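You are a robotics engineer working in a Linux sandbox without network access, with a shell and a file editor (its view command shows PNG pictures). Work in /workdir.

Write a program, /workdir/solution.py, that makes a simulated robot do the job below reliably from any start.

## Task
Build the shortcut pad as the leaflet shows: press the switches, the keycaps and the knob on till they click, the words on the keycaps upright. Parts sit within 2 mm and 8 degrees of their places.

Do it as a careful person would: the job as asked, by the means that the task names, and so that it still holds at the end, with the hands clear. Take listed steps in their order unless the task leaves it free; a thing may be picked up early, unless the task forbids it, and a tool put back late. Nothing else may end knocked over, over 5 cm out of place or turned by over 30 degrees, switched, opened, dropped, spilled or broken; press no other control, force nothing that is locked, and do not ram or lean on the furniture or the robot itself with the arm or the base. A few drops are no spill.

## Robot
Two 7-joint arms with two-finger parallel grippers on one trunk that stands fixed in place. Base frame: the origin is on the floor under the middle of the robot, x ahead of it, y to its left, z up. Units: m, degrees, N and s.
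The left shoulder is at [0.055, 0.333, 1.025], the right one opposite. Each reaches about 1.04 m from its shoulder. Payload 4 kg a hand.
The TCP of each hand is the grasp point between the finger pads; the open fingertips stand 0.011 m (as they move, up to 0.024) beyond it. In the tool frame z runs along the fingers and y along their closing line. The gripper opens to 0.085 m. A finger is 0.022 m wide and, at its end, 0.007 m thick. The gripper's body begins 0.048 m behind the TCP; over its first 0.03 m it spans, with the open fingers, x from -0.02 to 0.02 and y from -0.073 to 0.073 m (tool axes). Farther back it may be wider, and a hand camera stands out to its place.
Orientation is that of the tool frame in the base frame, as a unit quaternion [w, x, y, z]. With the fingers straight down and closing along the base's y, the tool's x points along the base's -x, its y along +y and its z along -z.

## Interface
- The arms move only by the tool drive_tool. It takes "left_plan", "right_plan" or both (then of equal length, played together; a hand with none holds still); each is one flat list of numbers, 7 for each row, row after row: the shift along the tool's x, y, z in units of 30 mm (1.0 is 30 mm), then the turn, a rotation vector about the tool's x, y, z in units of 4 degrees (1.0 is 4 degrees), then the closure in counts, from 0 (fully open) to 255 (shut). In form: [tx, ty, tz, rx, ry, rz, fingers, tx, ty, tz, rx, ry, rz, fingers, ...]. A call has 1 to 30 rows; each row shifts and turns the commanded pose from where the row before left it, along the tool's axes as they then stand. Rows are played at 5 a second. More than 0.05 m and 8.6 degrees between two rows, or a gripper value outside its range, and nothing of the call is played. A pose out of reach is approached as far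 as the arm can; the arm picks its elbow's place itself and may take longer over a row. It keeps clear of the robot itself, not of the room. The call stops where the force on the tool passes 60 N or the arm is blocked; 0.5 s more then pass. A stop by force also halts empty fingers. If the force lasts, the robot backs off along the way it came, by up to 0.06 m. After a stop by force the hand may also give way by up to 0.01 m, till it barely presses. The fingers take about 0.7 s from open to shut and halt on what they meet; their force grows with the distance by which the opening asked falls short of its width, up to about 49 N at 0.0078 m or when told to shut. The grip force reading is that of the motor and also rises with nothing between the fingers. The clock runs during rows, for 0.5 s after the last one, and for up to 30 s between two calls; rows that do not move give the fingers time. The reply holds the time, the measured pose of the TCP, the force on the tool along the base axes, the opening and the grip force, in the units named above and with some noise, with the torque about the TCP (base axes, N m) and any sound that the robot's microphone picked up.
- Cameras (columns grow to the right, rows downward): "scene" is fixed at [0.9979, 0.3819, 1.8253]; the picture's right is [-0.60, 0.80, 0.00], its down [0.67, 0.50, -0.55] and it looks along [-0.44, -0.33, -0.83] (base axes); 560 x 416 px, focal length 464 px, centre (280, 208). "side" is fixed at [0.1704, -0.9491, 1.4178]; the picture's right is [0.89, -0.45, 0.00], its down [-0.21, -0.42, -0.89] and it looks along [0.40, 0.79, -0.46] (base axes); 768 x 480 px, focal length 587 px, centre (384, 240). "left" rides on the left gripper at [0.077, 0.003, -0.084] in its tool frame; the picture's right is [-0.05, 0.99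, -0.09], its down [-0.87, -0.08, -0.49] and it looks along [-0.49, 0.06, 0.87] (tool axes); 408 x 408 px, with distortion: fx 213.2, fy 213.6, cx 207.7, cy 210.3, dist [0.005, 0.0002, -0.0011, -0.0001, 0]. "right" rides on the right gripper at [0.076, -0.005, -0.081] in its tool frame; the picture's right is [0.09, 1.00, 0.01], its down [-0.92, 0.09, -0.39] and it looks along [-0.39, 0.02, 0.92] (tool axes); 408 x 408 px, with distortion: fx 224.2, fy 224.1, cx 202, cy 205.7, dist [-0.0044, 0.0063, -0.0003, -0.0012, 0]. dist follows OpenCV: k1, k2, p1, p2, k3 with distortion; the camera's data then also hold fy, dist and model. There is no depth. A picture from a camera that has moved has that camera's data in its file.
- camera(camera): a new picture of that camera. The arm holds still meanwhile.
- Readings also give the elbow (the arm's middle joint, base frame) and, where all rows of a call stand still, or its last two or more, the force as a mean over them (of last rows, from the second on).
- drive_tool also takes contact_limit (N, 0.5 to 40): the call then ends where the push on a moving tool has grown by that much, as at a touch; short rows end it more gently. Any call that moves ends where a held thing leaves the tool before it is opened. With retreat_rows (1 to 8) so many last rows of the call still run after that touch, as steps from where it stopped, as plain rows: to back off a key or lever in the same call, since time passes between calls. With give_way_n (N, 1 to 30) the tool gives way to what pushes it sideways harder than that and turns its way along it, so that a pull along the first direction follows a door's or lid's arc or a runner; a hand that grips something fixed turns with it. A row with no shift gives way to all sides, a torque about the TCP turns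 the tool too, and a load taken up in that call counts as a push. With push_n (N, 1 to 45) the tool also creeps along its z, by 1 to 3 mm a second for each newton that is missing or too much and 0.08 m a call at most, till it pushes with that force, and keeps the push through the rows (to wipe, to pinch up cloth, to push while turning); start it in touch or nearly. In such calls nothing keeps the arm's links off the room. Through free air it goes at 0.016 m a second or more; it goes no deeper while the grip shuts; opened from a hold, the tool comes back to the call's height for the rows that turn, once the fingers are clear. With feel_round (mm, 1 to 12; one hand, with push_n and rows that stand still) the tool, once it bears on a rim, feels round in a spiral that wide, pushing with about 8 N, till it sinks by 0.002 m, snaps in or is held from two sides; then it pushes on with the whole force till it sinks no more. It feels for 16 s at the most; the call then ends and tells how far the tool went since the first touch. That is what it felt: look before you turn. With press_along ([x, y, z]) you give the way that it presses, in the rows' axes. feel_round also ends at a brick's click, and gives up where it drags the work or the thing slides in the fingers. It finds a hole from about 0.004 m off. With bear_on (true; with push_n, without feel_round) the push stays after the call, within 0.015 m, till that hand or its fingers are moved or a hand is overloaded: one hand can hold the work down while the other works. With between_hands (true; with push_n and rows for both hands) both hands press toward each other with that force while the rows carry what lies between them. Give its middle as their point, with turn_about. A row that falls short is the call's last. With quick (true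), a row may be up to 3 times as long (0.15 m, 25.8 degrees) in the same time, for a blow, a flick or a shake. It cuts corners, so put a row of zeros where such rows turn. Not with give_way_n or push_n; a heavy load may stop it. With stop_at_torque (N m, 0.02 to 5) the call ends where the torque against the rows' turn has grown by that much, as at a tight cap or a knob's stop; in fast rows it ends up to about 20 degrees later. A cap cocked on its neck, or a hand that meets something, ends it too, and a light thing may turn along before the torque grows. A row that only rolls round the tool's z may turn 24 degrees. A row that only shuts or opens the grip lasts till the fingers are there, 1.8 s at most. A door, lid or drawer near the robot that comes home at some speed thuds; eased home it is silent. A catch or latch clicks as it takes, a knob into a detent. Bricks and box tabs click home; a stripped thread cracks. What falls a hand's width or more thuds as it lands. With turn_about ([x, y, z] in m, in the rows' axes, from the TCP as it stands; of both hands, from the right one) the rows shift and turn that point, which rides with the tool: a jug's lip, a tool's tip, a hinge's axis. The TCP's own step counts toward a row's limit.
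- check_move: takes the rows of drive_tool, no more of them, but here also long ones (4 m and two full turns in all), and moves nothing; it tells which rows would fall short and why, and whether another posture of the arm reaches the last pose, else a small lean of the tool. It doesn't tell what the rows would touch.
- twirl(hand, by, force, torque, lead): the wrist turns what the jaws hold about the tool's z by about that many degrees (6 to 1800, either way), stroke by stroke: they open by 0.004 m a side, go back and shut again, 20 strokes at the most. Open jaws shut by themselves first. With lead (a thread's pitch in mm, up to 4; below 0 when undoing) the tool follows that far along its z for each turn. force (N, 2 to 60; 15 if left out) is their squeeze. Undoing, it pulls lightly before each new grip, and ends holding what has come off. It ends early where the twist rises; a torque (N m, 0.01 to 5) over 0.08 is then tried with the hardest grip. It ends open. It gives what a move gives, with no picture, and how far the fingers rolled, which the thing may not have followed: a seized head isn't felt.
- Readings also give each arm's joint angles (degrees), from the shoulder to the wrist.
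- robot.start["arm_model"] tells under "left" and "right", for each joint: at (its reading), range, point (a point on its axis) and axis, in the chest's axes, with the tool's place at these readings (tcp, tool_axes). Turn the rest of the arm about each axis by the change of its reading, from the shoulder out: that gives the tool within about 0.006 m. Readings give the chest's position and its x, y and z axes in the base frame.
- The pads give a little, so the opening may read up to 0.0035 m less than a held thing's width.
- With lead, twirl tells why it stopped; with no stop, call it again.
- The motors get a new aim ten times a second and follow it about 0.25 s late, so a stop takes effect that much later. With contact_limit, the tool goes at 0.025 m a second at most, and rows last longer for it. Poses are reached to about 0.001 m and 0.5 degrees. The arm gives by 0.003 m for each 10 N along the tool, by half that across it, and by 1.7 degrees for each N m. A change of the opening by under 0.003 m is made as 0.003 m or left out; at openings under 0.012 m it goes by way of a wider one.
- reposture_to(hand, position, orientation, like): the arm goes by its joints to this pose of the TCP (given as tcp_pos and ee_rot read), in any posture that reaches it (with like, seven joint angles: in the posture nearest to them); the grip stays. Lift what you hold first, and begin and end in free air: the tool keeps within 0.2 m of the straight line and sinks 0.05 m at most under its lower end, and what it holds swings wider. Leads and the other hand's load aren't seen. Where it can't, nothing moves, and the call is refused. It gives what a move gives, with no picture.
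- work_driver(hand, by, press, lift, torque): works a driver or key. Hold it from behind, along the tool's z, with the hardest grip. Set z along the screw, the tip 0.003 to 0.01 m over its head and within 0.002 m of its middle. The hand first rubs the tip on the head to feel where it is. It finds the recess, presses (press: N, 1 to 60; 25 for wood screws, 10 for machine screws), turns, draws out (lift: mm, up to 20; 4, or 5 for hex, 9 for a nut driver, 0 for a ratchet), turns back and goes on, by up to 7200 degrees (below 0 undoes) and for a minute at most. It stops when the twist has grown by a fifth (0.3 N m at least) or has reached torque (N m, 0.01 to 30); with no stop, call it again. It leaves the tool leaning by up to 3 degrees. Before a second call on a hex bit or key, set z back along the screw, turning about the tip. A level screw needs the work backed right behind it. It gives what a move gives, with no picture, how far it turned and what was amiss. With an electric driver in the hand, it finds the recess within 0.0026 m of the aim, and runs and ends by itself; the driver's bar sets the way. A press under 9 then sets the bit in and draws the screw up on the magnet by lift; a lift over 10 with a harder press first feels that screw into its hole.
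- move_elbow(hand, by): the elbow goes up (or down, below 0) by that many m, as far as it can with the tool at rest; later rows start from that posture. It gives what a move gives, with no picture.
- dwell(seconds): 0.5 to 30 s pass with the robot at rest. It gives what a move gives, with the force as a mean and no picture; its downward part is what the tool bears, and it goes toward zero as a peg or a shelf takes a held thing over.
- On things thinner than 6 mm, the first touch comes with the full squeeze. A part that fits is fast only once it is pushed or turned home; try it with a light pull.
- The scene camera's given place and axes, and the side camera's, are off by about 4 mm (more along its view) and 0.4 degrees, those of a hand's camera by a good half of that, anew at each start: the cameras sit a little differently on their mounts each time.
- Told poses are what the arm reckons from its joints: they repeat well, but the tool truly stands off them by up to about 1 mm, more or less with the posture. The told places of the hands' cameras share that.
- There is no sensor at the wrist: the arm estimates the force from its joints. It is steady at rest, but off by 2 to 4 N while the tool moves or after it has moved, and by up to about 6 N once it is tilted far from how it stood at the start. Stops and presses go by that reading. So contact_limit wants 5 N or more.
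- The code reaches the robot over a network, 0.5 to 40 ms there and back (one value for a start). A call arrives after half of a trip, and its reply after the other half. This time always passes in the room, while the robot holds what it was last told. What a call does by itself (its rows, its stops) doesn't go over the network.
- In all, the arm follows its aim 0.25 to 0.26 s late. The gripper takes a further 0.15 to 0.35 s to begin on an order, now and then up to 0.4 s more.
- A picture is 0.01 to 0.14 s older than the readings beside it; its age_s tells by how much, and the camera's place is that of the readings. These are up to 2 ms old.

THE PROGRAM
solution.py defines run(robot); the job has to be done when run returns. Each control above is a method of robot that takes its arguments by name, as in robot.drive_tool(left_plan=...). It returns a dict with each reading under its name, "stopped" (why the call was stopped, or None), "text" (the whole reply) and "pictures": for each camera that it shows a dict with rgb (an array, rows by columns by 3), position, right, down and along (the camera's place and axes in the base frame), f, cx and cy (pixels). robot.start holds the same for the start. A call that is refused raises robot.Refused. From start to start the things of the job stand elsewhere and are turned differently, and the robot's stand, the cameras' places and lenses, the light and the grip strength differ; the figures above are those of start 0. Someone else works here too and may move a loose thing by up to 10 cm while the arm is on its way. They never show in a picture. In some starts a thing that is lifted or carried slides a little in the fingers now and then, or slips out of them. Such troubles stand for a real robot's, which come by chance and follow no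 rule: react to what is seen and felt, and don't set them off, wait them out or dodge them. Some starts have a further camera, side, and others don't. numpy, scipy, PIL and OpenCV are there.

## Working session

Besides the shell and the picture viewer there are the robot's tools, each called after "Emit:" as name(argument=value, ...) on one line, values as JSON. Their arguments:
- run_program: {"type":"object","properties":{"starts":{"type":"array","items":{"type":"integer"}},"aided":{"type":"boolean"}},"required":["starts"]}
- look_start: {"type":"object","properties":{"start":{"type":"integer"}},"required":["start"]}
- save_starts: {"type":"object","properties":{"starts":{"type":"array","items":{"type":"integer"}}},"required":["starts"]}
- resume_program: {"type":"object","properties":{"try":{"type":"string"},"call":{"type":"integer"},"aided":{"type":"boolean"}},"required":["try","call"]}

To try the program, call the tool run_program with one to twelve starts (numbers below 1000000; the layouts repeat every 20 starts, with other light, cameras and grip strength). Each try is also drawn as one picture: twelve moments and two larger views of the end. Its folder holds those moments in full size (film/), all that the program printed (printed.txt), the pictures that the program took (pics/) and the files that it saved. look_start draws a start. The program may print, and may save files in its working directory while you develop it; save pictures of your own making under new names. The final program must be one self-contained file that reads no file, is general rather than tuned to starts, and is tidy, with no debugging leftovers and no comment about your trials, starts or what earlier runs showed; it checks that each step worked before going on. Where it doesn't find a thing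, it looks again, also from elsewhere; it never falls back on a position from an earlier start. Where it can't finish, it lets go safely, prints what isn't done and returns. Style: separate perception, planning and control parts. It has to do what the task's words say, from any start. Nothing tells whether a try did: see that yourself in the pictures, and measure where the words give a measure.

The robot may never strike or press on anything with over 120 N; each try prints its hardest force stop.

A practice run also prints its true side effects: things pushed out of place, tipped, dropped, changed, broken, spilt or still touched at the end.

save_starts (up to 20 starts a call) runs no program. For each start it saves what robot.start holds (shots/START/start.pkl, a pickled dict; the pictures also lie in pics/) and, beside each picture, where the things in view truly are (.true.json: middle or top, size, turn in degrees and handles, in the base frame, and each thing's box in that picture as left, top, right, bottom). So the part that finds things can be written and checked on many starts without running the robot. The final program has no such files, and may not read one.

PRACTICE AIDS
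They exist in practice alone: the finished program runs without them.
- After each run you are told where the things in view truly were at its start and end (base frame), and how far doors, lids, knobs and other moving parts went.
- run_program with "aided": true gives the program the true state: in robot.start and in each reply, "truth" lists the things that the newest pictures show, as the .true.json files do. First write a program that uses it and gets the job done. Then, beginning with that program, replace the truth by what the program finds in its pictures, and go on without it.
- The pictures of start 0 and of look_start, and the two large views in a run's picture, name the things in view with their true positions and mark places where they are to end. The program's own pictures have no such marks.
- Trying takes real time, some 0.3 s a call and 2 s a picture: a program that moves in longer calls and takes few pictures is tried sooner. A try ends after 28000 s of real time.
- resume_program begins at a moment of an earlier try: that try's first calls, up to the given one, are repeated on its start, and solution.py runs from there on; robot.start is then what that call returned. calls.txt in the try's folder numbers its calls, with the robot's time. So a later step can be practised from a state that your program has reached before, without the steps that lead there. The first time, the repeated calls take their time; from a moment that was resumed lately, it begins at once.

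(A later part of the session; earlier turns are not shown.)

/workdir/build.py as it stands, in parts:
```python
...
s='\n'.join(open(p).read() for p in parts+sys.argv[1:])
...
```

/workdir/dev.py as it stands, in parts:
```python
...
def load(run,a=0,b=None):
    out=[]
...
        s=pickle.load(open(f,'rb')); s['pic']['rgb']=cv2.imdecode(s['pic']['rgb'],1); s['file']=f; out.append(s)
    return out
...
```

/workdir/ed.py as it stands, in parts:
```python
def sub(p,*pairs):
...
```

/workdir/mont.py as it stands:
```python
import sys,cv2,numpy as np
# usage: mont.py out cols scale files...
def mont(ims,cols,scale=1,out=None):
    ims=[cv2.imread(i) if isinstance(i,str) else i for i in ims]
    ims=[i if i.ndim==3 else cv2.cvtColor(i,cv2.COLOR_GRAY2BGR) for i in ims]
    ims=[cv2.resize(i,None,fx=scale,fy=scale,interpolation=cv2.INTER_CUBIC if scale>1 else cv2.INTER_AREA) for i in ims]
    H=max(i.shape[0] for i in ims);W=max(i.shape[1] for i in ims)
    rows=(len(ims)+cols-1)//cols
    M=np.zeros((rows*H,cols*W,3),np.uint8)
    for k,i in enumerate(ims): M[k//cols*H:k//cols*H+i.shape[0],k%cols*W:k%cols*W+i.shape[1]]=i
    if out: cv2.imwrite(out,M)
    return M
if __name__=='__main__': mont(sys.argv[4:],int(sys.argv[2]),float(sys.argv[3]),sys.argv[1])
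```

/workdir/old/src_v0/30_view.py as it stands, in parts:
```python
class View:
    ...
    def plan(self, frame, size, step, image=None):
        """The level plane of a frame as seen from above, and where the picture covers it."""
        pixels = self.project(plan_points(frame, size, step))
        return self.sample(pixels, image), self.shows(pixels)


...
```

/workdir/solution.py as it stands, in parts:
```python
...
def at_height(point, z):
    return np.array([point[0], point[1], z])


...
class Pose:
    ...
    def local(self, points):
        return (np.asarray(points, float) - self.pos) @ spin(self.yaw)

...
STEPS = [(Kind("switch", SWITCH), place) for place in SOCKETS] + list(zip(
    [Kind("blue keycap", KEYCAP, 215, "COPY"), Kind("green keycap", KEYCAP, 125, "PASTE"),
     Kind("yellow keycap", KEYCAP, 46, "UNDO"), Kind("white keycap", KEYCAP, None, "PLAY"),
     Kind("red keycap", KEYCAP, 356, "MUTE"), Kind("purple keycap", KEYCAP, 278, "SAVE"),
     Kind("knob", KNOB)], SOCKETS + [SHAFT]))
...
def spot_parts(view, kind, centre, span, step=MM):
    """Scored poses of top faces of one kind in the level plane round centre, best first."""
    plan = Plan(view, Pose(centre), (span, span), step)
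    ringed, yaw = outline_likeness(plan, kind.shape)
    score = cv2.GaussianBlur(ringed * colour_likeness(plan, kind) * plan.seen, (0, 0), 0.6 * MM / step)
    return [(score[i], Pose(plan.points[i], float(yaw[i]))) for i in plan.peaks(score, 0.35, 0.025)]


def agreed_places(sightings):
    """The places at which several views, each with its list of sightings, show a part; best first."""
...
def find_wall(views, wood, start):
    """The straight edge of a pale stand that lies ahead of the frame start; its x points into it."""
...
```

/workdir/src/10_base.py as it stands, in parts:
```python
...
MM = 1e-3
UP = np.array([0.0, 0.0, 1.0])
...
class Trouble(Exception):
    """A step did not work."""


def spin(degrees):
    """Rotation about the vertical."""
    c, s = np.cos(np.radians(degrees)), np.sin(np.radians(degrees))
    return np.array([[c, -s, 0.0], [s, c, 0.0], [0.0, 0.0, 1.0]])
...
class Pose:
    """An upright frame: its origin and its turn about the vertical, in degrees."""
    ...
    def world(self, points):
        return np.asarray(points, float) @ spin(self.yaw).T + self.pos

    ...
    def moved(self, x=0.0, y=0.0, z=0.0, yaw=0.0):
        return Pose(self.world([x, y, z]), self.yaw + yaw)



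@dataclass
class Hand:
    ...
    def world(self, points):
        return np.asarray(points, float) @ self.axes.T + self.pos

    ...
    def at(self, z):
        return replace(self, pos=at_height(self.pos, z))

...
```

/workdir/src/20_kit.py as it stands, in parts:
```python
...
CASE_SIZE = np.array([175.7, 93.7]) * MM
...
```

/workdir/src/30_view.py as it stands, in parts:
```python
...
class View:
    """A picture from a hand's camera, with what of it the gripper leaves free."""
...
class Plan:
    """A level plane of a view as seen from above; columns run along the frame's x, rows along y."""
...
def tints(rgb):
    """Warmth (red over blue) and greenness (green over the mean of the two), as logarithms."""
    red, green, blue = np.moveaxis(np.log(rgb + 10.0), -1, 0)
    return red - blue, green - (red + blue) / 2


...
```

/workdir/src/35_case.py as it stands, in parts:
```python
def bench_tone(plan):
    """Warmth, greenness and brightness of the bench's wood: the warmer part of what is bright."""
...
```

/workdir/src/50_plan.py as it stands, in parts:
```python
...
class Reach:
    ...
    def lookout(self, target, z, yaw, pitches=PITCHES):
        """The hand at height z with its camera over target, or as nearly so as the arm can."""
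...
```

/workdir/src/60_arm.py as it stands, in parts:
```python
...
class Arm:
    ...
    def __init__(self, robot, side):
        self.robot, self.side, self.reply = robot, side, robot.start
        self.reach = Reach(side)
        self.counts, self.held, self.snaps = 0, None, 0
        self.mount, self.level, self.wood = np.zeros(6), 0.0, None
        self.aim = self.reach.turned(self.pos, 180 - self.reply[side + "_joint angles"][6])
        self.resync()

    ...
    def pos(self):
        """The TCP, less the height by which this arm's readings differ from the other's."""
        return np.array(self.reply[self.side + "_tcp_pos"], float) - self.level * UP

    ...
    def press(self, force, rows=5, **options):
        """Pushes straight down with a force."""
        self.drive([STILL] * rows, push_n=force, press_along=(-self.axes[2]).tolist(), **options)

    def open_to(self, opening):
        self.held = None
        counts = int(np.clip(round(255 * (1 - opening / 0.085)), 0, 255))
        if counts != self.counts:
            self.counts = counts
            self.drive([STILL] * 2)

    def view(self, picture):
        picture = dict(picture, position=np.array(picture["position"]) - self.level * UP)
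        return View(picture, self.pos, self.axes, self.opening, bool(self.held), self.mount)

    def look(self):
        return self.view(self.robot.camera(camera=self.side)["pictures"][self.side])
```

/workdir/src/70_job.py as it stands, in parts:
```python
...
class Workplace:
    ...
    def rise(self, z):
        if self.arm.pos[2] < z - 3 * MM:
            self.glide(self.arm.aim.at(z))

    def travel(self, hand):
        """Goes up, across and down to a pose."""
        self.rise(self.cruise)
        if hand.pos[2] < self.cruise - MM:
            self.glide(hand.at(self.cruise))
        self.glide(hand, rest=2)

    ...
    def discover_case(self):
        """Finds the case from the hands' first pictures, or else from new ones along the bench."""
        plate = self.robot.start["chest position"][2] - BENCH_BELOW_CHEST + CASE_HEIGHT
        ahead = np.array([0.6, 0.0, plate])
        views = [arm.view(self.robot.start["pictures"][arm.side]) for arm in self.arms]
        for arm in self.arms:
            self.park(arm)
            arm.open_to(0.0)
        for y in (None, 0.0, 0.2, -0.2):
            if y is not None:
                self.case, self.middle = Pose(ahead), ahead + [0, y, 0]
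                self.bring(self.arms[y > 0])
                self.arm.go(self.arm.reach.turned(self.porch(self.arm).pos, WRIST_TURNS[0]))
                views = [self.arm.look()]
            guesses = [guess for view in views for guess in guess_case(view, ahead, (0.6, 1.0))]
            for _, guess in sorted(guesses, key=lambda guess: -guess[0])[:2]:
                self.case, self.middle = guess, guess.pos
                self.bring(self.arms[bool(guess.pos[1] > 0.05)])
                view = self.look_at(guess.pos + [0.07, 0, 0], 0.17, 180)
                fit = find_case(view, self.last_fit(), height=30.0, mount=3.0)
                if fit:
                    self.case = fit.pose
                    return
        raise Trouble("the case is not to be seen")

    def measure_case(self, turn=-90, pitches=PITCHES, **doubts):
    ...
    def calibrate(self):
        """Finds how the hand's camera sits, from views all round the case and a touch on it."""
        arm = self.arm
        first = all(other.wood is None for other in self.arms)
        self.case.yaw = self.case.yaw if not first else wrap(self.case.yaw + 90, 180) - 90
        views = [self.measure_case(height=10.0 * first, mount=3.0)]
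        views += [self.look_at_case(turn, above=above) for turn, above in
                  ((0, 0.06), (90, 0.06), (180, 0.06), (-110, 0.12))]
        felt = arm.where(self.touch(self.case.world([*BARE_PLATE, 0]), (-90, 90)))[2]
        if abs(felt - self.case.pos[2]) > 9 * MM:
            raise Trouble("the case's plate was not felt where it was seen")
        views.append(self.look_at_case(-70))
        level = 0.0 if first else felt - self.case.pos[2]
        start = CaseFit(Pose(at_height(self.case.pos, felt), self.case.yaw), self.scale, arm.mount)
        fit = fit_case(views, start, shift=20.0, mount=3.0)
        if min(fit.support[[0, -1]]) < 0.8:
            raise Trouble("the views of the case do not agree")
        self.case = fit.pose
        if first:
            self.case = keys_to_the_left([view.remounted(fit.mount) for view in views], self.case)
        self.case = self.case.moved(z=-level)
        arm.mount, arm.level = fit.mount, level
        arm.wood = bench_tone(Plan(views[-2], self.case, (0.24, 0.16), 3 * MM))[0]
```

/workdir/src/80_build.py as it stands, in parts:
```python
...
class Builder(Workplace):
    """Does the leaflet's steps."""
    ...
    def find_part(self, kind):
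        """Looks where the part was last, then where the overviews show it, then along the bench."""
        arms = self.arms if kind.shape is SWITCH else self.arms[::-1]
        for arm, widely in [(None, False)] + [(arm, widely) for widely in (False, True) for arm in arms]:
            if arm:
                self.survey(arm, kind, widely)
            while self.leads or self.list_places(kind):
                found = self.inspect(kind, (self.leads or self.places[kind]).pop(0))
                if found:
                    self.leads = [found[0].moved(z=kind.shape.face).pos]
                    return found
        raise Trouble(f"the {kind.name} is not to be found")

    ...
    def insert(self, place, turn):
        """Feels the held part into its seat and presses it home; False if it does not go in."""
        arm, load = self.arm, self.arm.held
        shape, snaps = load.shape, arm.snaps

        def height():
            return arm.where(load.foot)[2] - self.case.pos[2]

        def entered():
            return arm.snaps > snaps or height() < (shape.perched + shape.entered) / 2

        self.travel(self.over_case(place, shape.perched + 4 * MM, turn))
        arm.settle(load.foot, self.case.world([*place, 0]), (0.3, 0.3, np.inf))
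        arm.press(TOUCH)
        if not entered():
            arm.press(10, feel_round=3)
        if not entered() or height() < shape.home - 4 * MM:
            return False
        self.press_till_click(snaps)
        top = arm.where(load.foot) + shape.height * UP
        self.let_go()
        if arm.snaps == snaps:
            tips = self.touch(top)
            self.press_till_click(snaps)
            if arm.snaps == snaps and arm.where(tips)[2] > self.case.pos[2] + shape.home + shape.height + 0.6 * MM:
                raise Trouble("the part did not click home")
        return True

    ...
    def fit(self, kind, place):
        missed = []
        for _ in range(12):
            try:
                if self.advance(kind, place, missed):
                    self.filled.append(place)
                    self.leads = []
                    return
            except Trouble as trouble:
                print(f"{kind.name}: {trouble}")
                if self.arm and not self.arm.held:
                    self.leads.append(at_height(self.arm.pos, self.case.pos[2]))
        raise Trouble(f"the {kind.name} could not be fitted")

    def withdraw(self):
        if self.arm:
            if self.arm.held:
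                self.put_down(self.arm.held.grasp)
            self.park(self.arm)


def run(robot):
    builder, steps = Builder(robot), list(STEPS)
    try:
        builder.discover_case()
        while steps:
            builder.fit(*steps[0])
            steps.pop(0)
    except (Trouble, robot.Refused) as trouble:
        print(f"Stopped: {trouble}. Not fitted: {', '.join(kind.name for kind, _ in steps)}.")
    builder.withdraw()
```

```bash
cd /workdir && cat src/35_case.py src/50_plan.py
```

```text
def bench_tone(plan):
    """Warmth, greenness and brightness of the bench's wood: the warmer part of what is bright."""
    warmth, greenness = tints(plan.rgb)
    level = plan.rgb.mean(2)
    if plan.seen.sum() < 300:
        return None
    wood = plan.seen & (level >= np.percentile(level[plan.seen], 60))
    wood &= warmth >= np.percentile(warmth[wood], 60)
    return [float(np.median(values[wood])) for values in (warmth, greenness, level)]


def guess_case(view, centre, span):
    """Scored guesses at the case's plate round centre: dark, untinted rectangles on the bench."""
    plan = Plan(view, Pose(centre), span, 2.5 * MM)
    tone = bench_tone(plan)
    if tone is None:
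        return []
    cooler = tone[0] - tints(plan.rgb)[0]
    dark = ramp(plan.rgb.mean(2) / tone[2], 0.8, 0.5)
    plate = ramp(cooler, 0.2, 0.35) * ramp(cooler - tone[0], 0.7, 0.45) * (0.4 + 0.6 * dark)
    offsets = np.stack(grid((0.23, 0.23), plan.step), -1)
    yaws, scores = np.arange(-180, 0, 4), []
    for yaw in yaws:
        beyond = (abs(offsets @ spin(yaw)[:2, :2]) - CASE_SIZE / 2).max(-1) / MM
        inside = plan.mean(plate, (beyond < -2) * (0.3 + (beyond > -12)), 0.7)
        scores.append(inside + plan.mean(1 - plate, (beyond > 2) & (beyond < 14), 0.7) - 1)
    score, yaw = np.max(scores, 0), yaws[np.argmax(scores, 0)]
    return [(score[i], Pose(plan.points[i], float(yaw[i]))) for i in plan.peaks(score, 0.25, 0.08)[:3]]


@dataclass
class CaseFit:
    """The plate's pose and scale, the camera's mount, and the share of outline met in each view."""
    pose: Pose
    scale: float
    mount: np.ndarray
    support: np.ndarray = None

    def vector(self):
        return np.r_[self.pose.pos / MM, self.pose.yaw, 100 * self.scale, self.mount]

    @staticmethod
    def of(vector):
        return CaseFit(Pose(vector[:3] * MM, vector[3]), vector[4] / 100, vector[5:].copy())


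class CaseOutline:
    """The plate's outline in one view, sought in a colour mix that is blind to the plate's sheen."""
    MODEL, NORMALS = outline(*CASE_SIZE, 4 * MM, 3 * MM)

    def __init__(self, view, pose):
        red, _, blue = np.median(Plan(view, pose, 0.9 * CASE_SIZE, 3 * MM).rgb, (0, 1)) + 1
        self.view = view
        self.image = view.rgb[..., 0] - view.rgb[..., 2] * np.float32(np.clip(red / blue, 0.7, 1.2))

    def seek(self, fit, reach):
        view = self.view.remounted(fit.mount)
        points, outward = fit.pose.world(self.MODEL * fit.scale), self.NORMALS @ spin(fit.pose.yaw).T
        self.edges, self.across, strength = seek_edges(view, points, outward, reach, self.image)
        against_bench = ((view.pos - points) * outward).sum(1) < 0
        self.sought = against_bench & view.shows(view.project(points), reach + 3)
        self.found = self.sought & (strength > 2.5)

    def misses(self, fit):
        pixels = self.view.remounted(fit.mount).project(fit.pose.world(self.MODEL * fit.scale))
        return ((pixels - self.edges) * self.across).sum(1)

    def support(self, fit):
        met = self.found & (abs(self.misses(fit)) < 1.0)
        both_ways = (abs(self.NORMALS[met, :2]).sum(0) >= 8).all()
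        return both_ways * met.sum() / max(self.sought.sum(), 1)


def fit_case(views, start, shift=50.0, height=0.0, scale=0.0, mount=0.0):
    """Fits the plate's outline to views; the arguments tell how freely each quantity may change."""
    doubt = np.r_[shift, shift, height, shift, scale, [mount] * 3, [mount / 8] * 3]
    free = doubt > 0
    outlines = [CaseOutline(view, start.pose) for view in views]

    def changed(change):
        vector = start.vector()
        vector[free] += change
        return CaseFit.of(vector)

    def residuals(change):
        fit = changed(change)
        return np.concatenate([each.misses(fit)[each.found] for each in outlines]
                              + [0.2 * change / doubt[free]] * 25)

    change = np.zeros(free.sum())
    for reach in (12, 7, 4, 3):
        for each in outlines:
            each.seek(changed(change), reach)
        change = least_squares(residuals, change, loss="cauchy", f_scale=reach / 6).x
    fit = changed(change)
    fit.support = np.array([each.support(fit) for each in outlines])
    return fit


def keys_to_the_left(views, case):
    """The case's pose, turned so that its sockets lie to the left and its shaft to the right."""
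    def busyness(pose):
        spreads = []
        for place in SOCKETS[::3]:
            plans = [Plan(view, pose.moved(*place), (22 * MM, 22 * MM), MM) for view in views]
            spreads.append(np.median([np.log(plan.rgb + 10).std((0, 1)).sum()
                                      for plan in plans if plan.seen.all()] or [0.0]))
        return min(spreads)
    return max((case, Pose(case.pos, wrap(case.yaw + 180))), key=busyness)


def find_case(view, last, **doubts):
    """The case in one view, sought round its last fit; None if it is not there."""
    for _, guess in guess_case(view, last.pose.pos, (0.5, 0.5)):
        fit = fit_case([view], CaseFit(guess, last.scale, last.mount), **doubts)
        if fit.support[0] > 0.85:
            fit.pose.yaw = last.pose.yaw + wrap(fit.pose.yaw - last.pose.yaw, 180)
            return fit
    return None


# ------------------------------------------------------------------------------------ planning

FULL_STRETCH = 0.727
WRIST_TURNS = (15, 315)
PITCHES = (0, 8, -8, 16, -16, 23, -23, 29, -29, 35, -35)
OFFSETS = np.array([0, 4, -4, 8, -8, 12, -12]) * MM
PAD_WIDTH = 22 * MM
FINGER_GAP = 2.5 * MM
WALL_MARGIN = 12 * MM

# In the tool frame: the wrist, the camera, and corners of the fingers, knuckles and housings.
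WRIST = np.array([0.0, 0.0, -0.3095])
CAMERA = np.array([0.078, 0.0, -0.083])
HULL = np.array([[x, y, z] for xs, half, zs in (
    ((-11, 11), 22, (25,)), ((-18, 18), 40, (-25,)), ((-18, 18), 67, (-62, -78)), ((-65,), 20, (-70, -125)),
    ((100,), 20, (-82, -110)), ((-30, 70), 45, (-120, -150)), ((-38, 38), 38, (-90, -260)))
    for x in xs for y in (-half, half) for z in zs]) * MM


def hold(shape, foot, yaw, pitch, offset):
    """The hand whose pads lie on the sides of an upright part, off their middle by offset."""
    lean, hand = np.radians(abs(pitch)), Hand(foot, yaw, pitch)
    low = shape.grip - min(0.6 * MM, PAD_WIDTH * lean)
    overlap, slope = shape.side - low, max(np.tan(lean), 1e-6)
    behind = (min(PAD_WIDTH * np.cos(lean), overlap / slope) - overlap * slope) / 2
    return hand.bringing(low_corner(shape.width, pitch),
                         Pose(foot, yaw).world([np.copysign(behind, pitch) + offset, 0, low]))


def low_corner(opening, pitch):
    """The lowest edge of the fingertips, in the tool frame."""
    return np.array([-np.copysign(PAD_WIDTH / 2, pitch), 0.0, fingertip(opening)])


def crowding(around, shape, grasp):
    """How likely the open fingers are to land on something beside the part, from 0 to 1."""
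    pad, tip = shape.width / 2 + FINGER_GAP, fingertip(shape.width)
    points = grasp.world([[x * half, side * (pad + thick), tip - up] for x in (-1, 0, 1) for side in (-1, 1)
                          for half, thick, up in np.array([(11, 0, 0), (11, 7, 0), (7.5, 13.5, 6), (11, 7, 20),
                                                           (7.5, 13.5, 20)]) * MM])
    low = ramp(points[:, 2] - around.foot.pos[2], RIM_HEIGHT + MM, RIM_HEIGHT - 3 * MM)
    return float((ramp(around.room(points), 6 * MM, -1.5 * MM) ** 2 * (0.15 + 0.85 * low)).max())


def between(start, end, step):
    """Evenly spaced hands from after start up to end."""
    turn = np.hypot(end.yaw - start.yaw, end.pitch - start.pitch)
    count = int(np.ceil(max(1, np.linalg.norm(end.pos - start.pos) / step, turn / 8) - 1e-6))
    ends = [np.r_[hand.pos, hand.yaw, hand.pitch] for hand in (start, end)]
    return [Hand(values[:3], *values[3:]) for values in np.linspace(*ends, count + 1)[1:]]


class Reach:
    """Where one arm can take its hand: how far it stretches, how its wrist turns, what is in its way."""

    def __init__(self, side):
        self.sense = 1 if side == "left" else -1
        self.shoulder = np.array([0.06, 0.33 * self.sense, 1.025])
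        self.wall = None

    def spare(self, hand):
        """How much farther the arm could stretch."""
        return FULL_STRETCH - np.linalg.norm(hand.world(WRIST) - self.shoulder)

    def intrusion(self, hand):
        """How much too near the hand comes to the wall."""
        if self.wall is None:
            return 0.0
        return max(0.0, self.wall.local(hand.world(HULL))[:, 0].max() + WALL_MARGIN)

    def nearest(self, hand):
        """The hand shifted on its level till it is within reach and off the wall."""
        for _ in range(200):
            if self.wall:
                hand = hand.shifted(spin(self.wall.yaw) @ [-self.intrusion(hand), 0, 0])
            if self.spare(hand) >= 0:
                break
            hand = hand.shifted(0.003 * at_height(self.shoulder - hand.pos, 0))
        return hand

    def turn(self, hand):
        """The wrist's turn: 0 with the camera toward the shoulder, growing away from its stop."""
        return self.sense * (hand.yaw - heading(hand.world(WRIST) - self.shoulder)) % 360

    def turned(self, pos, turn):
        return Hand(pos, heading(pos - self.shoulder) + self.sense * turn)

    def unwound(self, hand):
        """The hand with its yaw as the wrist has to take it, kept within the wrist's stops."""
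        turn = np.clip(self.turn(hand), WRIST_TURNS[0] - 8, WRIST_TURNS[1] + 8)
        return replace(hand, yaw=self.turned(hand.world(WRIST), turn).yaw)

    def strain(self, hand):
        """How awkward it is to work with the hand there; infinite where it cannot."""
        spare = min(self.spare(hand) - 8 * MM, self.spare(hand.shifted(0.05 * UP)))
        if spare < 0 or self.intrusion(hand) or not WRIST_TURNS[0] <= self.turn(hand) <= WRIST_TURNS[1]:
            return np.inf
        return 0.6 * ramp(spare, 0.02, 0.0) + abs(self.turn(hand) - 180) / 600

    def lookout(self, target, z, yaw, pitches=PITCHES):
        """The hand at height z with its camera over target, or as nearly so as the arm can."""
        def attempt(pitch):
            hand = Hand(target, yaw, pitch).bringing(CAMERA, target)
            hand = hand.shifted(hand.axes[:, 2] * (z - hand.pos[2]) / hand.axes[2, 2])
            within = self.nearest(self.unwound(self.nearest(hand)))
            return flat(within.pos - hand.pos) + (pitch if pitch > 0 else -6 * pitch) * MM, within
        return min(map(attempt, pitches), key=lambda each: each[0])[1]


@dataclass
class Carry:
    """A part's way in one grip: the grasp, and the hand's yaw at the goal less that of the case."""
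    cost: float
    reach: Reach
    grasp: Hand
    turn: float
    to_seat: bool


def grips(shape, to_seat):
    """The pitches and offsets at which a part is held well enough, each with its cost."""
    for pitch, offset in itertools.product(PITCHES, OFFSETS):
        bearing = min(PAD_WIDTH, (shape.side - shape.grip) / np.tan(np.radians(abs(pitch) + 1e-3)))
        if abs(offset) <= max(bearing / 2 + (-2 if to_seat or shape is KNOB else 2) * MM, 0):
            yield pitch, offset, (pitch / 17) ** 2 * (1.0 if to_seat else 0.3) + (offset / (8 * MM)) ** 2


def carries(reaches, kind, foot, case, goal, to_seat):
    """All ways to bring a part from foot to goal in one grip."""
    shape = kind.shape
    for reach, (pitch, offset, cost) in itertools.product(reaches, grips(shape, to_seat)):
        ends = {turn: reach.strain(hold(shape, goal.pos, goal.yaw + turn, pitch, offset)) for turn in QUARTERS}
        for turn in range(0, 360, 30 if shape is KNOB else 90):
            end = turn if kind.word else min(ends, key=ends.get)
            if ends[end] < np.inf:
                grasp = hold(shape, foot.pos, foot.yaw + turn, pitch, offset)
                total = cost + reach.strain(grasp) + ends[end]
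                if total < np.inf:
                    yield Carry(total, reach, reach.unwound(grasp), goal.yaw + end - case.yaw, to_seat)


def plan_carry(reaches, in_use, kind, foot, case, place, hindrance):
    """The best next carry: straight to the seat, or to the plate's free corner for a better grip."""
    def cost(carry, after):
        return carry.cost + 0.8 * (carry.reach is not after)

    seat = case.moved(*place, kind.shape.home)
    options = list(carries(reaches, kind, foot, case, seat, True))
    for turn in QUARTERS if kind.word else (0,):
        shelf = case.moved(*SHELF, yaw=turn)
        onward = list(carries(reaches, kind, shelf, case, seat, True))
        for reach in reaches:
            rest = 2.5 + min((cost(later, reach) for later in onward), default=20 + abs(wrap(turn)) / 10)
            options += [replace(carry, cost=carry.cost + rest)
                        for carry in carries([reach], kind, foot, case, shelf, False)]
    if not options:
        raise Trouble(f"the {kind.name} lies where no hand can grip it")
    return min(options, key=lambda carry: cost(carry, in_use) + hindrance(carry.grasp))
```

```bash
cd /workdir && cat dbg.py dev.py lg.py ed.py build.py; ls runs | tail -30; df -h /workdir | tail -1
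```

```text
import pickle,os,traceback,time,sys
_N=[0]; B=[None]; TAG={}
def _look(self,tag=None):
    reply=self.robot.camera(camera=self.side); f=sys._getframe(1)
    while f.f_code.co_name in('look_at','look_at_case','<listcomp>'): f=f.f_back
    pic=dict(reply['pictures'][self.side]); pic['position']=np.array(pic['position'])-self.level*UP
    pic['rgb']=cv2.imencode('.png',pic['rgb'])[1]; b=B[0]
    pickle.dump(dict(tag=tag or f.f_code.co_name,pic=pic,axes=self.axes,mount=self.mount.copy(),pos=self.pos,side=self.side,opening=self.opening,holding=bool(self.held),foot=self.held and self.held.foot,wood=self.wood,truth=reply.get('truth'),case=b.case and (b.case.pos,b.case.yaw),time=self.reply['time'],**TAG),open('shot%03d.pkl'%_N[0],'wb')); _N[0]+=1
    return self.view(reply['pictures'][self.side])
Arm.look=_look
def _wrap(cls,name,before=None,after=None):
    f=getattr(cls,name) if cls else globals()[name]
    def g(*a,**k):
        if before: before(*a,**k)
        r=f(*a,**k)
        if after: after(r,*a,**k)
        return r
    setattr(cls,name,g) if cls else globals().__setitem__(name,g)
_d=Arm.drive
def _drive(self,rows,**o):
    try: return _d(self,rows,**o)
    finally:
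        base=('time','left_','right_','chest','head pan','left joints','right joints','stops so')
        l=[l.split('; the commanded')[0].replace('tool went since the first touch','went').replace('the force on the tool changed by as much as was asked','contact').replace('it sank and bears again, or is held from two sides','sank')[:170] for l in self.reply['text'].split('\n') if not l.startswith(base)]
        if 'push_n' in o:
            p=B[0].case.local(self.where(self.held.foot if self.held else np.array([0,0,fingertip(0)])))/MM-[*np.array(TAG.get('place',(0,0)))/MM,0]
            print('     press',o['push_n'],'F%g'%o['feel_round'] if 'feel_round' in o else '',p.round(1).tolist(),*l)
        elif l: print('     >> t%.0f'%self.reply['time'],*l)
        j=self.reply[self.side+'_joint angles']
        if abs(j[6])>174 or self.reply[self.side+'_elbow'][2]<1.1: print('     !! joints',j,self.reply[self.side+'_elbow'])
Arm.drive=_drive
_wrap(Builder,'__init__',lambda s,r:B.__setitem__(0,s))
_wrap(None,'fit_case',after=lambda f,v,s,**k:(len(v)>1 or f.support[0]<0.88) and print('  fit_case #%d'%(_N[0]-1),np.round(f.vector(),1).tolist(),f.support.round(2)))
_wrap(Trouble,'__init__',lambda s,*a:print('  TROUBLE #%d t%.0f'%(_N[0]-1,max(x.reply['time'] for x in B[0].arms)),*a))
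_wrap(Builder,'fit',lambda s,k,p:(TAG.update(kind=k.name,place=p),print('STEP',k.name,'#%d t%.0f'%(_N[0],max(x.reply['time'] for x in s.arms)))))
_wrap(None,'plan_carry',after=lambda c,R,u,k,foot,case,pl,h:print('   plan','LR'[c.reach.sense<0],'pitch',c.grasp.pitch,'turn',round(c.turn),'seat' if c.to_seat else 'SHELF','floor %.1f'%((foot.pos[2]-B[0].bench)/MM),'hind %.1f'%h(c.grasp),'off %.0f'%(flat(c.grasp.pos-hold(k.shape,foot.pos,c.grasp.yaw,c.grasp.pitch,0).pos)/MM)))
_wrap(None,'find_wall',after=lambda w,v,wood,st:print('   wall',w and (round(w.yaw),round(float(w.local(st.pos)[0]),3))))
_wrap(Builder,'survey',lambda s,a,k,w:print('   survey',a.side,w))
_wrap(Builder,'inspect',after=lambda r,s,k,p:r or print('   nothing at',p.round(3),'#%d'%(_N[0]-1)))
_wrap(Builder,'pick',after=lambda r,s,*a:print('     held',(s.arm.held.foot/MM).round(1)[[0,2]],s.arm.opening))
_run=run
def run(robot):
    t=time.time()
    try: _run(robot)
    except Exception: print(traceback.format_exc())
    print('END pics',_N[0],'real %.0f'%(time.time()-t),'\n'*3000)
import glob,pickle,sys,json,time
exec(compile('\n'.join(open(p).read() for p in sorted(glob.glob('/workdir/src/*.py'))),'/workdir/solution.py','exec'))
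from mont import mont
def V(s,mount=None): return View(s['pic'],s['pos'],s['axes'],s['opening'],s.get('holding',False),s['mount'] if mount is None else mount)
def bgr(im,g=0.8): return (255*(np.clip(im,0,255)/255)**g).astype(np.uint8)[...,::-1].copy()
def startviews(i):
    s=pickle.load(open(f'/workdir/shots/{i}/start.pkl','rb')); out={}; T={}
    for c,p in s['pictures'].items():
        hand=None
        if c in('left','right'):
            w,x,y,z=s[c+'_ee_rot']; hand=(np.array(s[c+'_tcp_pos']),Rotation.from_quat([x,y,z,w]).as_matrix(),s[c+'_opening'],False)
        if hand: out[c]=View(p,*hand,np.zeros(6))
        for t in json.load(open(f'/workdir/shots/{i}/pics/000_{c}.true.json'))['things']:
            if 'centre' in t: T[(t['name'],tuple(t['centre']))]=t
    return out,list(T.values())
def masked(v):
    im=bgr(v.rgb,0.6); im[(v.room>0)&(v.room<1.2)]=(0,255,255); return im
def load(run,a=0,b=None):
    out=[]
    for f in sorted(glob.glob(f'/workdir/runs/{run}/shot[0-9]*.pkl'))[a:b]:
        s=pickle.load(open(f,'rb')); s['pic']['rgb']=cv2.imdecode(s['pic']['rgb'],1); s['file']=f; out.append(s)
    return out
K={k.name:k for k,_ in STEPS}
np.set_printoptions(precision=3,suppress=True,linewidth=200,legacy='1.25')
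import sys,re,glob
# compact log: only steps that were not plain, or all with -a
for d in sorted(glob.glob('/workdir/runs/'+sys.argv[1])):
    t=[l.strip() for l in open(d+'/printed.txt') if l.strip()]; steps=[[]]
    for l in t:
        if l.startswith(('STEP','END')): steps.append([])
        steps[-1].append(l)
    plain=[]; odd=[]
    for s in steps:
        j=' '.join(s)
        if not s: continue
        pl=[l.split() for l in s if l.startswith('plan')]
        if s[0].startswith('STEP'): plain.append(''.join(p[1]+(p[3] if p[3]!='0' else '')+('>' if 'SHELF' in p else '') for p in pl)+'f'*len(re.findall(r' F\d',j)))
        if s[0].startswith('END'): plain.append(s[0])
        elif re.search('TROUBLE|nothing|Trace|!!|reach|thud|ALERT',j) or j.count('press 7')-j.count('SHELF')-j.count('] [')>1: odd.append(s)
    print('==',d[-12:],' '.join(plain)[:300])
    n=int(sys.argv[2]) if len(sys.argv)>2 else 14
    for s in odd if n else []:
        s=[re.sub(r'stopped in row \d+ \(\w+ hand\): |the (left|right) went: \[.*?\]|heard: |pitch |press ','',l)[:130] for l in s if not re.match(r'[a-z ]+: ',l)]
        print('  ',' ; '.join(s[:n]).replace(', ',','),'...' if len(s)>n else '')
def sub(p,*pairs):
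    import glob
    p=p if '.' in p else glob.glob('/workdir/src/%s*'%p)[0]
    s=open(p).read()
    for a,b in pairs:
        if isinstance(a,tuple): i=s.index(a[0]); a=s[i:s.index(a[1],i)] if a[1] else s[i:]
        assert s.count(a)==1,(p,a,s.count(a)); s=s.replace(a,b)
    open(p,'w').write(s)
import sys,glob
parts=sorted(glob.glob('src/*.py'))
s='\n'.join(open(p).read() for p in parts+sys.argv[1:])
open('solution.py','w').write(s.rstrip('\n')+'\n')
003_start17
004_start17
005_start17
006_start17
007_start17
008_start17
009_start18
010_start18
011_start13
012_start18
013_start10
014_start12
014_start5
015_start0
015_start1
015_start2
015_start3
015_start4
015_start6
015_start7
015_start9
016_start4
016_start5
017_start11
017_start12
017_start15
017_start18
017_start2
017_start3
/dev/vda        252G  2.5G   79G   4% /
```

```bash
cd /workdir && grep -h "F3" runs/017*/printed.txt runs/016*/printed.txt | cut -c1-260 | head -20; grep -h -B3 -A3 "left the tool" runs/017_start12/printed.txt | cut -c1-250 | head -30
```

```text
     press 10 F3 [-0.5, -0.5, -2.5] the right went: [-0.0004, 0.0007, -0.0038] heard: snap stopped in row 5 (right hand): sank
     press 10 F3 [0.0, -0.5, -5.0] the right went: [-0.0004, 0.0001, -0.0037] heard: snap stopped in row 5 (right hand): sank
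     press 10 F3 [-0.9, -0.5, -5.5] the right went: [-0.0001, 0.0005, -0.0038] heard: snap stopped in row 5 (right hand): sank
     press 10 F3 [0.1, -0.7, -3.4] the right went: [-0.0004, -0.0002, -0.0036] heard: snap stopped in row 5 (right hand): sank
     press 10 F3 [3.7, 1.0, -4.4] the right went: [-0.0028, -0.0044, -0.0031] stopped in row 5 (right hand): sank
     press 10 F3 [0.1, -0.1, -5.3] the right went: [-0.0003, -0.0002, -0.0038] heard: snap stopped in row 5 (right hand): sank
     press 10 F3 [2.3, -0.9, 12.4] the right went: [-0.0025, -0.0019, 0.0002] stopped in row 5 (right hand): sank
     press 10 F3 [-3.0, 2.8, 11.9] the right went: [0.0038, 0.0007, 0.0001] stopped in row 5 (right hand): sank
     press 10 F3 [0.5, -0.2, -5.4] the right went: [-0.0008, 0.0001, -0.0044] heard: snap stopped in row 5 (right hand): sank
     press 10 F3 [0.2, -0.1, -5.1] the right went: [-0.0008, -0.0005, -0.0038] heard: snap stopped in row 5 (right hand): sank
     press 10 F3 [0.6, -0.3, -5.2] the right went: [-0.0005, -0.0004, -0.0038] heard: snap stopped in row 5 (right hand): sank
     press 10 F3 [1.1, 0.5, -4.8] the right went: [0.0004, -0.0013, -0.0044] heard: snap stopped in row 5 (right hand): sank
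     press 10 F3 [0.5, 0.4, -5.2] the right went: [0.0002, -0.0009, -0.004] heard: snap stopped in row 5 (right hand): sank
     press 10 F3 [0.3, -0.0, -3.3] the right went: [0.0, -0.0001, -0.0036] heard: snap stopped in row 5 (right hand): sank
     press 10 F3 [-0.4, -0.7, -5.1] the left went: [-0.0007, 0.0002, -0.0037] heard: snap stopped in row 5 (left hand): sank
     press 10 F3 [0.4, -0.2, -5.2] the right went: [0.0001, -0.0007, -0.004] heard: snap stopped in row 5 (right hand): sank
     press 10 F3 [0.0, 0.2, -5.2] the right went: [0.0003, -0.0003, -0.0038] heard: snap stopped in row 5 (right hand): sank
     press 10 F3 [0.3, -0.1, -5.3] the right went: [-0.0004, -0.0002, -0.0036] heard: snap stopped in row 5 (right hand): sank
     press 10 F3 [-0.4, -0.3, -5.4] the right tool went since the first touch: [-0.0002, 0.0003, -0.0007] heard: snap stopped in row 5 (right hand): it sank and bears again, or is held from two sides; the commanded pose is now the measured one
     press 10 F3 [-0.4, -0.5, -5.3] the right tool went since the first touch: [-0.0005, 0.0003, -0.0039] heard: snap stopped in row 5 (right hand): it sank and bears again, or is held from two sides; the commanded pose is now the measured one
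   plan R pitch 0 turn 0 seat floor 4.5 hind 0.0 off 0
     held [-0.5 27.8] 0.02
  TROUBLE #40 t389 the part slipped out of the fingers
     >> t389 stopped in row 6 (right hand): the held thing left the tool
blue keycap: the part slipped out of the fingers
   nothing at [ 0.597 -0.004  0.883] #41
   nothing at [ 0.587 -0.246  0.888] #42
```

```bash
cd /workdir && cat > /tmp/e.py <<'EOF'
from ed import sub
sub('10',('''    """A step did not work."""
''','''    """A step did not work."""


class Missing(Trouble):
    """Something is not to be found anywhere."""
'''),('''        return Pose(self.world([x, y, z]), self.yaw + yaw)


''','''        return Pose(self.world([x, y, z]), self.yaw + yaw)

'''))
sub('60',('''        self.mount, self.level, self.wood = np.zeros(6), 0.0, None
''','''        self.mount, self.level, self.balance, self.wood = np.zeros(6), 0.0, np.ones(3), None
'''),('''        picture = dict(picture, position=np.array(picture["position"]) - self.level * UP)
''','''        picture = dict(picture, rgb=picture["rgb"] * self.balance, position=picture["position"] - self.level * UP)
'''),('''    def open_to(self''','''    def feel_round(self):
        """Feels round under a light push; True if the held part sank in or is held from the sides."""
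        self.press(10, feel_round=3)
        return "sank" in str(self.reply["stopped"])

    def open_to(self'''))
sub('35',('''def find_case(view''','''def white_balance(views, case):
    """Gains for red, green and blue that give the plate its own, slightly cool grey."""
    plans = [Plan(view, case, 0.9 * CASE_SIZE, 2 * MM) for view in views]
    warmth, greenness = np.median(tints(np.concatenate([plan.rgb[plan.seen] for plan in plans])), 1)
    return np.exp([-(warmth + 0.05) / 2, -greenness, (warmth + 0.05) / 2])


def find_case(view'''))
sub('70',('''        arm.mount, arm.level = fit.mount, level
        arm.wood = bench_tone(Plan(views[-2], self.case, (0.24, 0.16), 3 * MM))[0]
''','''        arm.mount, arm.level, arm.balance = fit.mount, level, white_balance(views[-2:], self.case)
        wood = bench_tone(Plan(views[-2], self.case, (0.24, 0.16), 3 * MM))[0]
        arm.wood = wood + np.log(arm.balance[0] / arm.balance[2])
'''),('''                    return
        raise Trouble("the case is not''','''                    return
        raise Missing("the case is not'''))
sub('80',('raise Trouble(f"the {kind.name} is not to be found")','raise Missing(f"the {kind.name} is not to be found")'),
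('''        if not entered():
            arm.press(10, feel_round=3)
        if not entered() or height() < shape.home - 4 * MM:
            return False
''','''        found = entered() or arm.feel_round() or entered()
        if arm.snaps == snaps and not (found and shape.home - 2 * MM < height() < shape.entered + SLIDE):
            return False
'''),('''            except Trouble as trouble:
                print(f"{kind''','''            except Missing:
                raise
            except Trouble as trouble:
                print(f"{kind'''),('''

@dataclass
class Load''','''SLIDE = 5 * MM


@dataclass
class Load'''),('''    builder.withdraw()
''','''    try:
        builder.withdraw()
    except (Trouble, robot.Refused) as trouble:
        print(f"The hand could not be withdrawn: {trouble}.")
'''))
sub('dbg.py',("wood=self.wood,","wood=self.wood,balance=self.balance,"),('''_run=run
''','''def _ring(b,tag):
    p=b.arm.pos.copy(); b.rise(b.cruise); b.arm.open_to(0.0); TAG['drop']=p
    for dx,dy in ((0,0),(0.04,0),(0,0.04),(-0.04,0),(0,-0.04)):
        b.travel(b.arm.reach.lookout(p+[dx,dy,0],b.case.pos[2]+0.06,180)); b.arm.look(tag)
_adv=Builder.advance
def _advance(self,*a):
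    try: return _adv(self,*a)
    except Trouble as t:
        if 'slipped' in str(t):
            aim=self.arm.aim; _ring(self,'ring'); self.travel(aim.at(self.cruise))
        raise
Builder.advance=_advance
_run=run
'''))
sub('dev.py',("def V(s,mount=None): return View(s['pic'],","def V(s,mount=None): return View(dict(s['pic'],rgb=s['pic']['rgb']*s.get('balance',1)),"))
EOF
python3 /tmp/e.py 2>&1 || (cp /tmp/e.py ./_e.py && python3 _e.py); python3 build.py dbg.py && python3 -c "import solution"; cat t_w.py | head -30
```

```text
from dev import *
RUNS=['014_start5','014_start12']+['015_start%d'%i for i in (0,1,2,3,4,6,7,9)]
ims=[];W={}
for r in RUNS:
    A=load(r); S=[s for s in A if s.get('what')=='survey' and s['side']=='right']; vs=[V(s) for s in S]; c=S[0]['case'][0]; b=c[2]-.02
    wood=bench_tone(Plan(vs[0],Pose(at_height(c,b)),(.3,.3),3*MM))[0]
    P=agreed_places([spot_parts(v,STEPS[0][0],at_height(v.pos,b+.016),.55) for v in vs])
    far=min(P,key=lambda p:p[1]); t0=time.time()
    w=find_wall(vs,wood,Pose(at_height(far,b),-90)); W[r]=w
    print(r,'%.2f'%wood,len(P),w and (round(w.yaw),np.round(w.local(P)[:,0].max(),3)),'%.1fs'%(time.time()-t0))
    im=bgr(vs[1].rgb)
    if w: cv2.polylines(im,[vs[1].project(w.world([[0,-.1,0],[0,.1,0]])).astype(np.int32)],False,(0,0,255),1)
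    ims.append(im[:300,130:])
mont(ims,5,1,'pics/a.png')
```

```bash
cd /workdir && grep -c "class Missing" solution.py; rm -f _e.py; cat > t_w2.py <<'EOF'
from dev import *
for r in ['016_start4','016_start5']+['017_start%d'%i for i in (2,3,11,12,15,18)]:
    A=load(r,0,16); cal=[s for s in A if s['tag']=='calibrate']; S=[s for s in A if s['tag']=='survey']
    cal=[s for s in cal if s['side']==S[0]['side']] if S else []
    if not cal: 
        A=load(r,0,26); S=[s for s in A if s['tag']=='survey']; cal=[s for s in A if s['tag']=='calibrate' and s['side']==S[0]['side']]
    case=Pose(*S[0]['case']); b=case.pos[2]-.02; out=[]
    for g in (np.ones(3),white_balance([V(s) for s in cal[-2:]],case)):
        vs=[V(dict(s,balance=g)) for s in S[:4]]; wood=S[0]['wood']+np.log(g[0]/g[2])
        P=agreed_places([spot_parts(v,STEPS[0][0],at_height(v.pos,b+.016),.55) for v in vs])
        far=min(P,key=lambda p:p[1]); w=find_wall(vs,wood,Pose(at_height(far,b),-90))
        out+=['wood %.2f'%wood,len(P),w and (round(w.yaw),float(np.round(w.local(P)[:,0].max(),3)))]
    print(r,g,*out)
EOF
python3 t_w2.py
```

```text
1
016_start4 [0.977 1.058 1.024] wood 0.62 6 (-99, -0.068) wood 0.57 6 (-99, -0.068)Traceback (most recent call last):
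  File "/workdir/t_w2.py", line 11, in <module>
    far=min(P,key=lambda p:p[1]); w=find_wall(vs,wood,Pose(at_height(far,b),-90))
ValueError: min() iterable argument is empty
```

```bash
cd /workdir && sed -i "s/\['016_start4','016_start5'\]+//; s/        far=min(P/        if not P: out+=['none',S[0]['side'],len(S)]; continue\n        far=min(P/" t_w2.py && sed -i "s/A=load(r,0,16)/A=load(r,0,22)/" t_w2.py && python3 t_w2.py
```

```text
017_start2 [0.931 1.044 1.074] wood 0.79 6 (-78, -0.098) wood 0.65 6 (-78, -0.098)
017_start3 [0.938 0.957 1.066] wood 0.75 6 (-99, -0.088) wood 0.62 6 (-99, -0.088)
017_start11 [0.951 1.062 1.051] wood 0.56 6 (-93, -0.074) wood 0.46 6 (-93, -0.074)
017_start12 [0.988 1.057 1.012] wood 0.40 6 (-105, -0.053) wood 0.37 6 (-105, -0.053)
017_start15 [0.989 0.999 1.011] wood 0.52 5 (-102, -0.058) wood 0.49 5 (-102, -0.058)
017_start18 [0.952 0.986 1.05 ] wood 0.72 6 (-81, -0.083) wood 0.62 6 (-78, -0.08)
```

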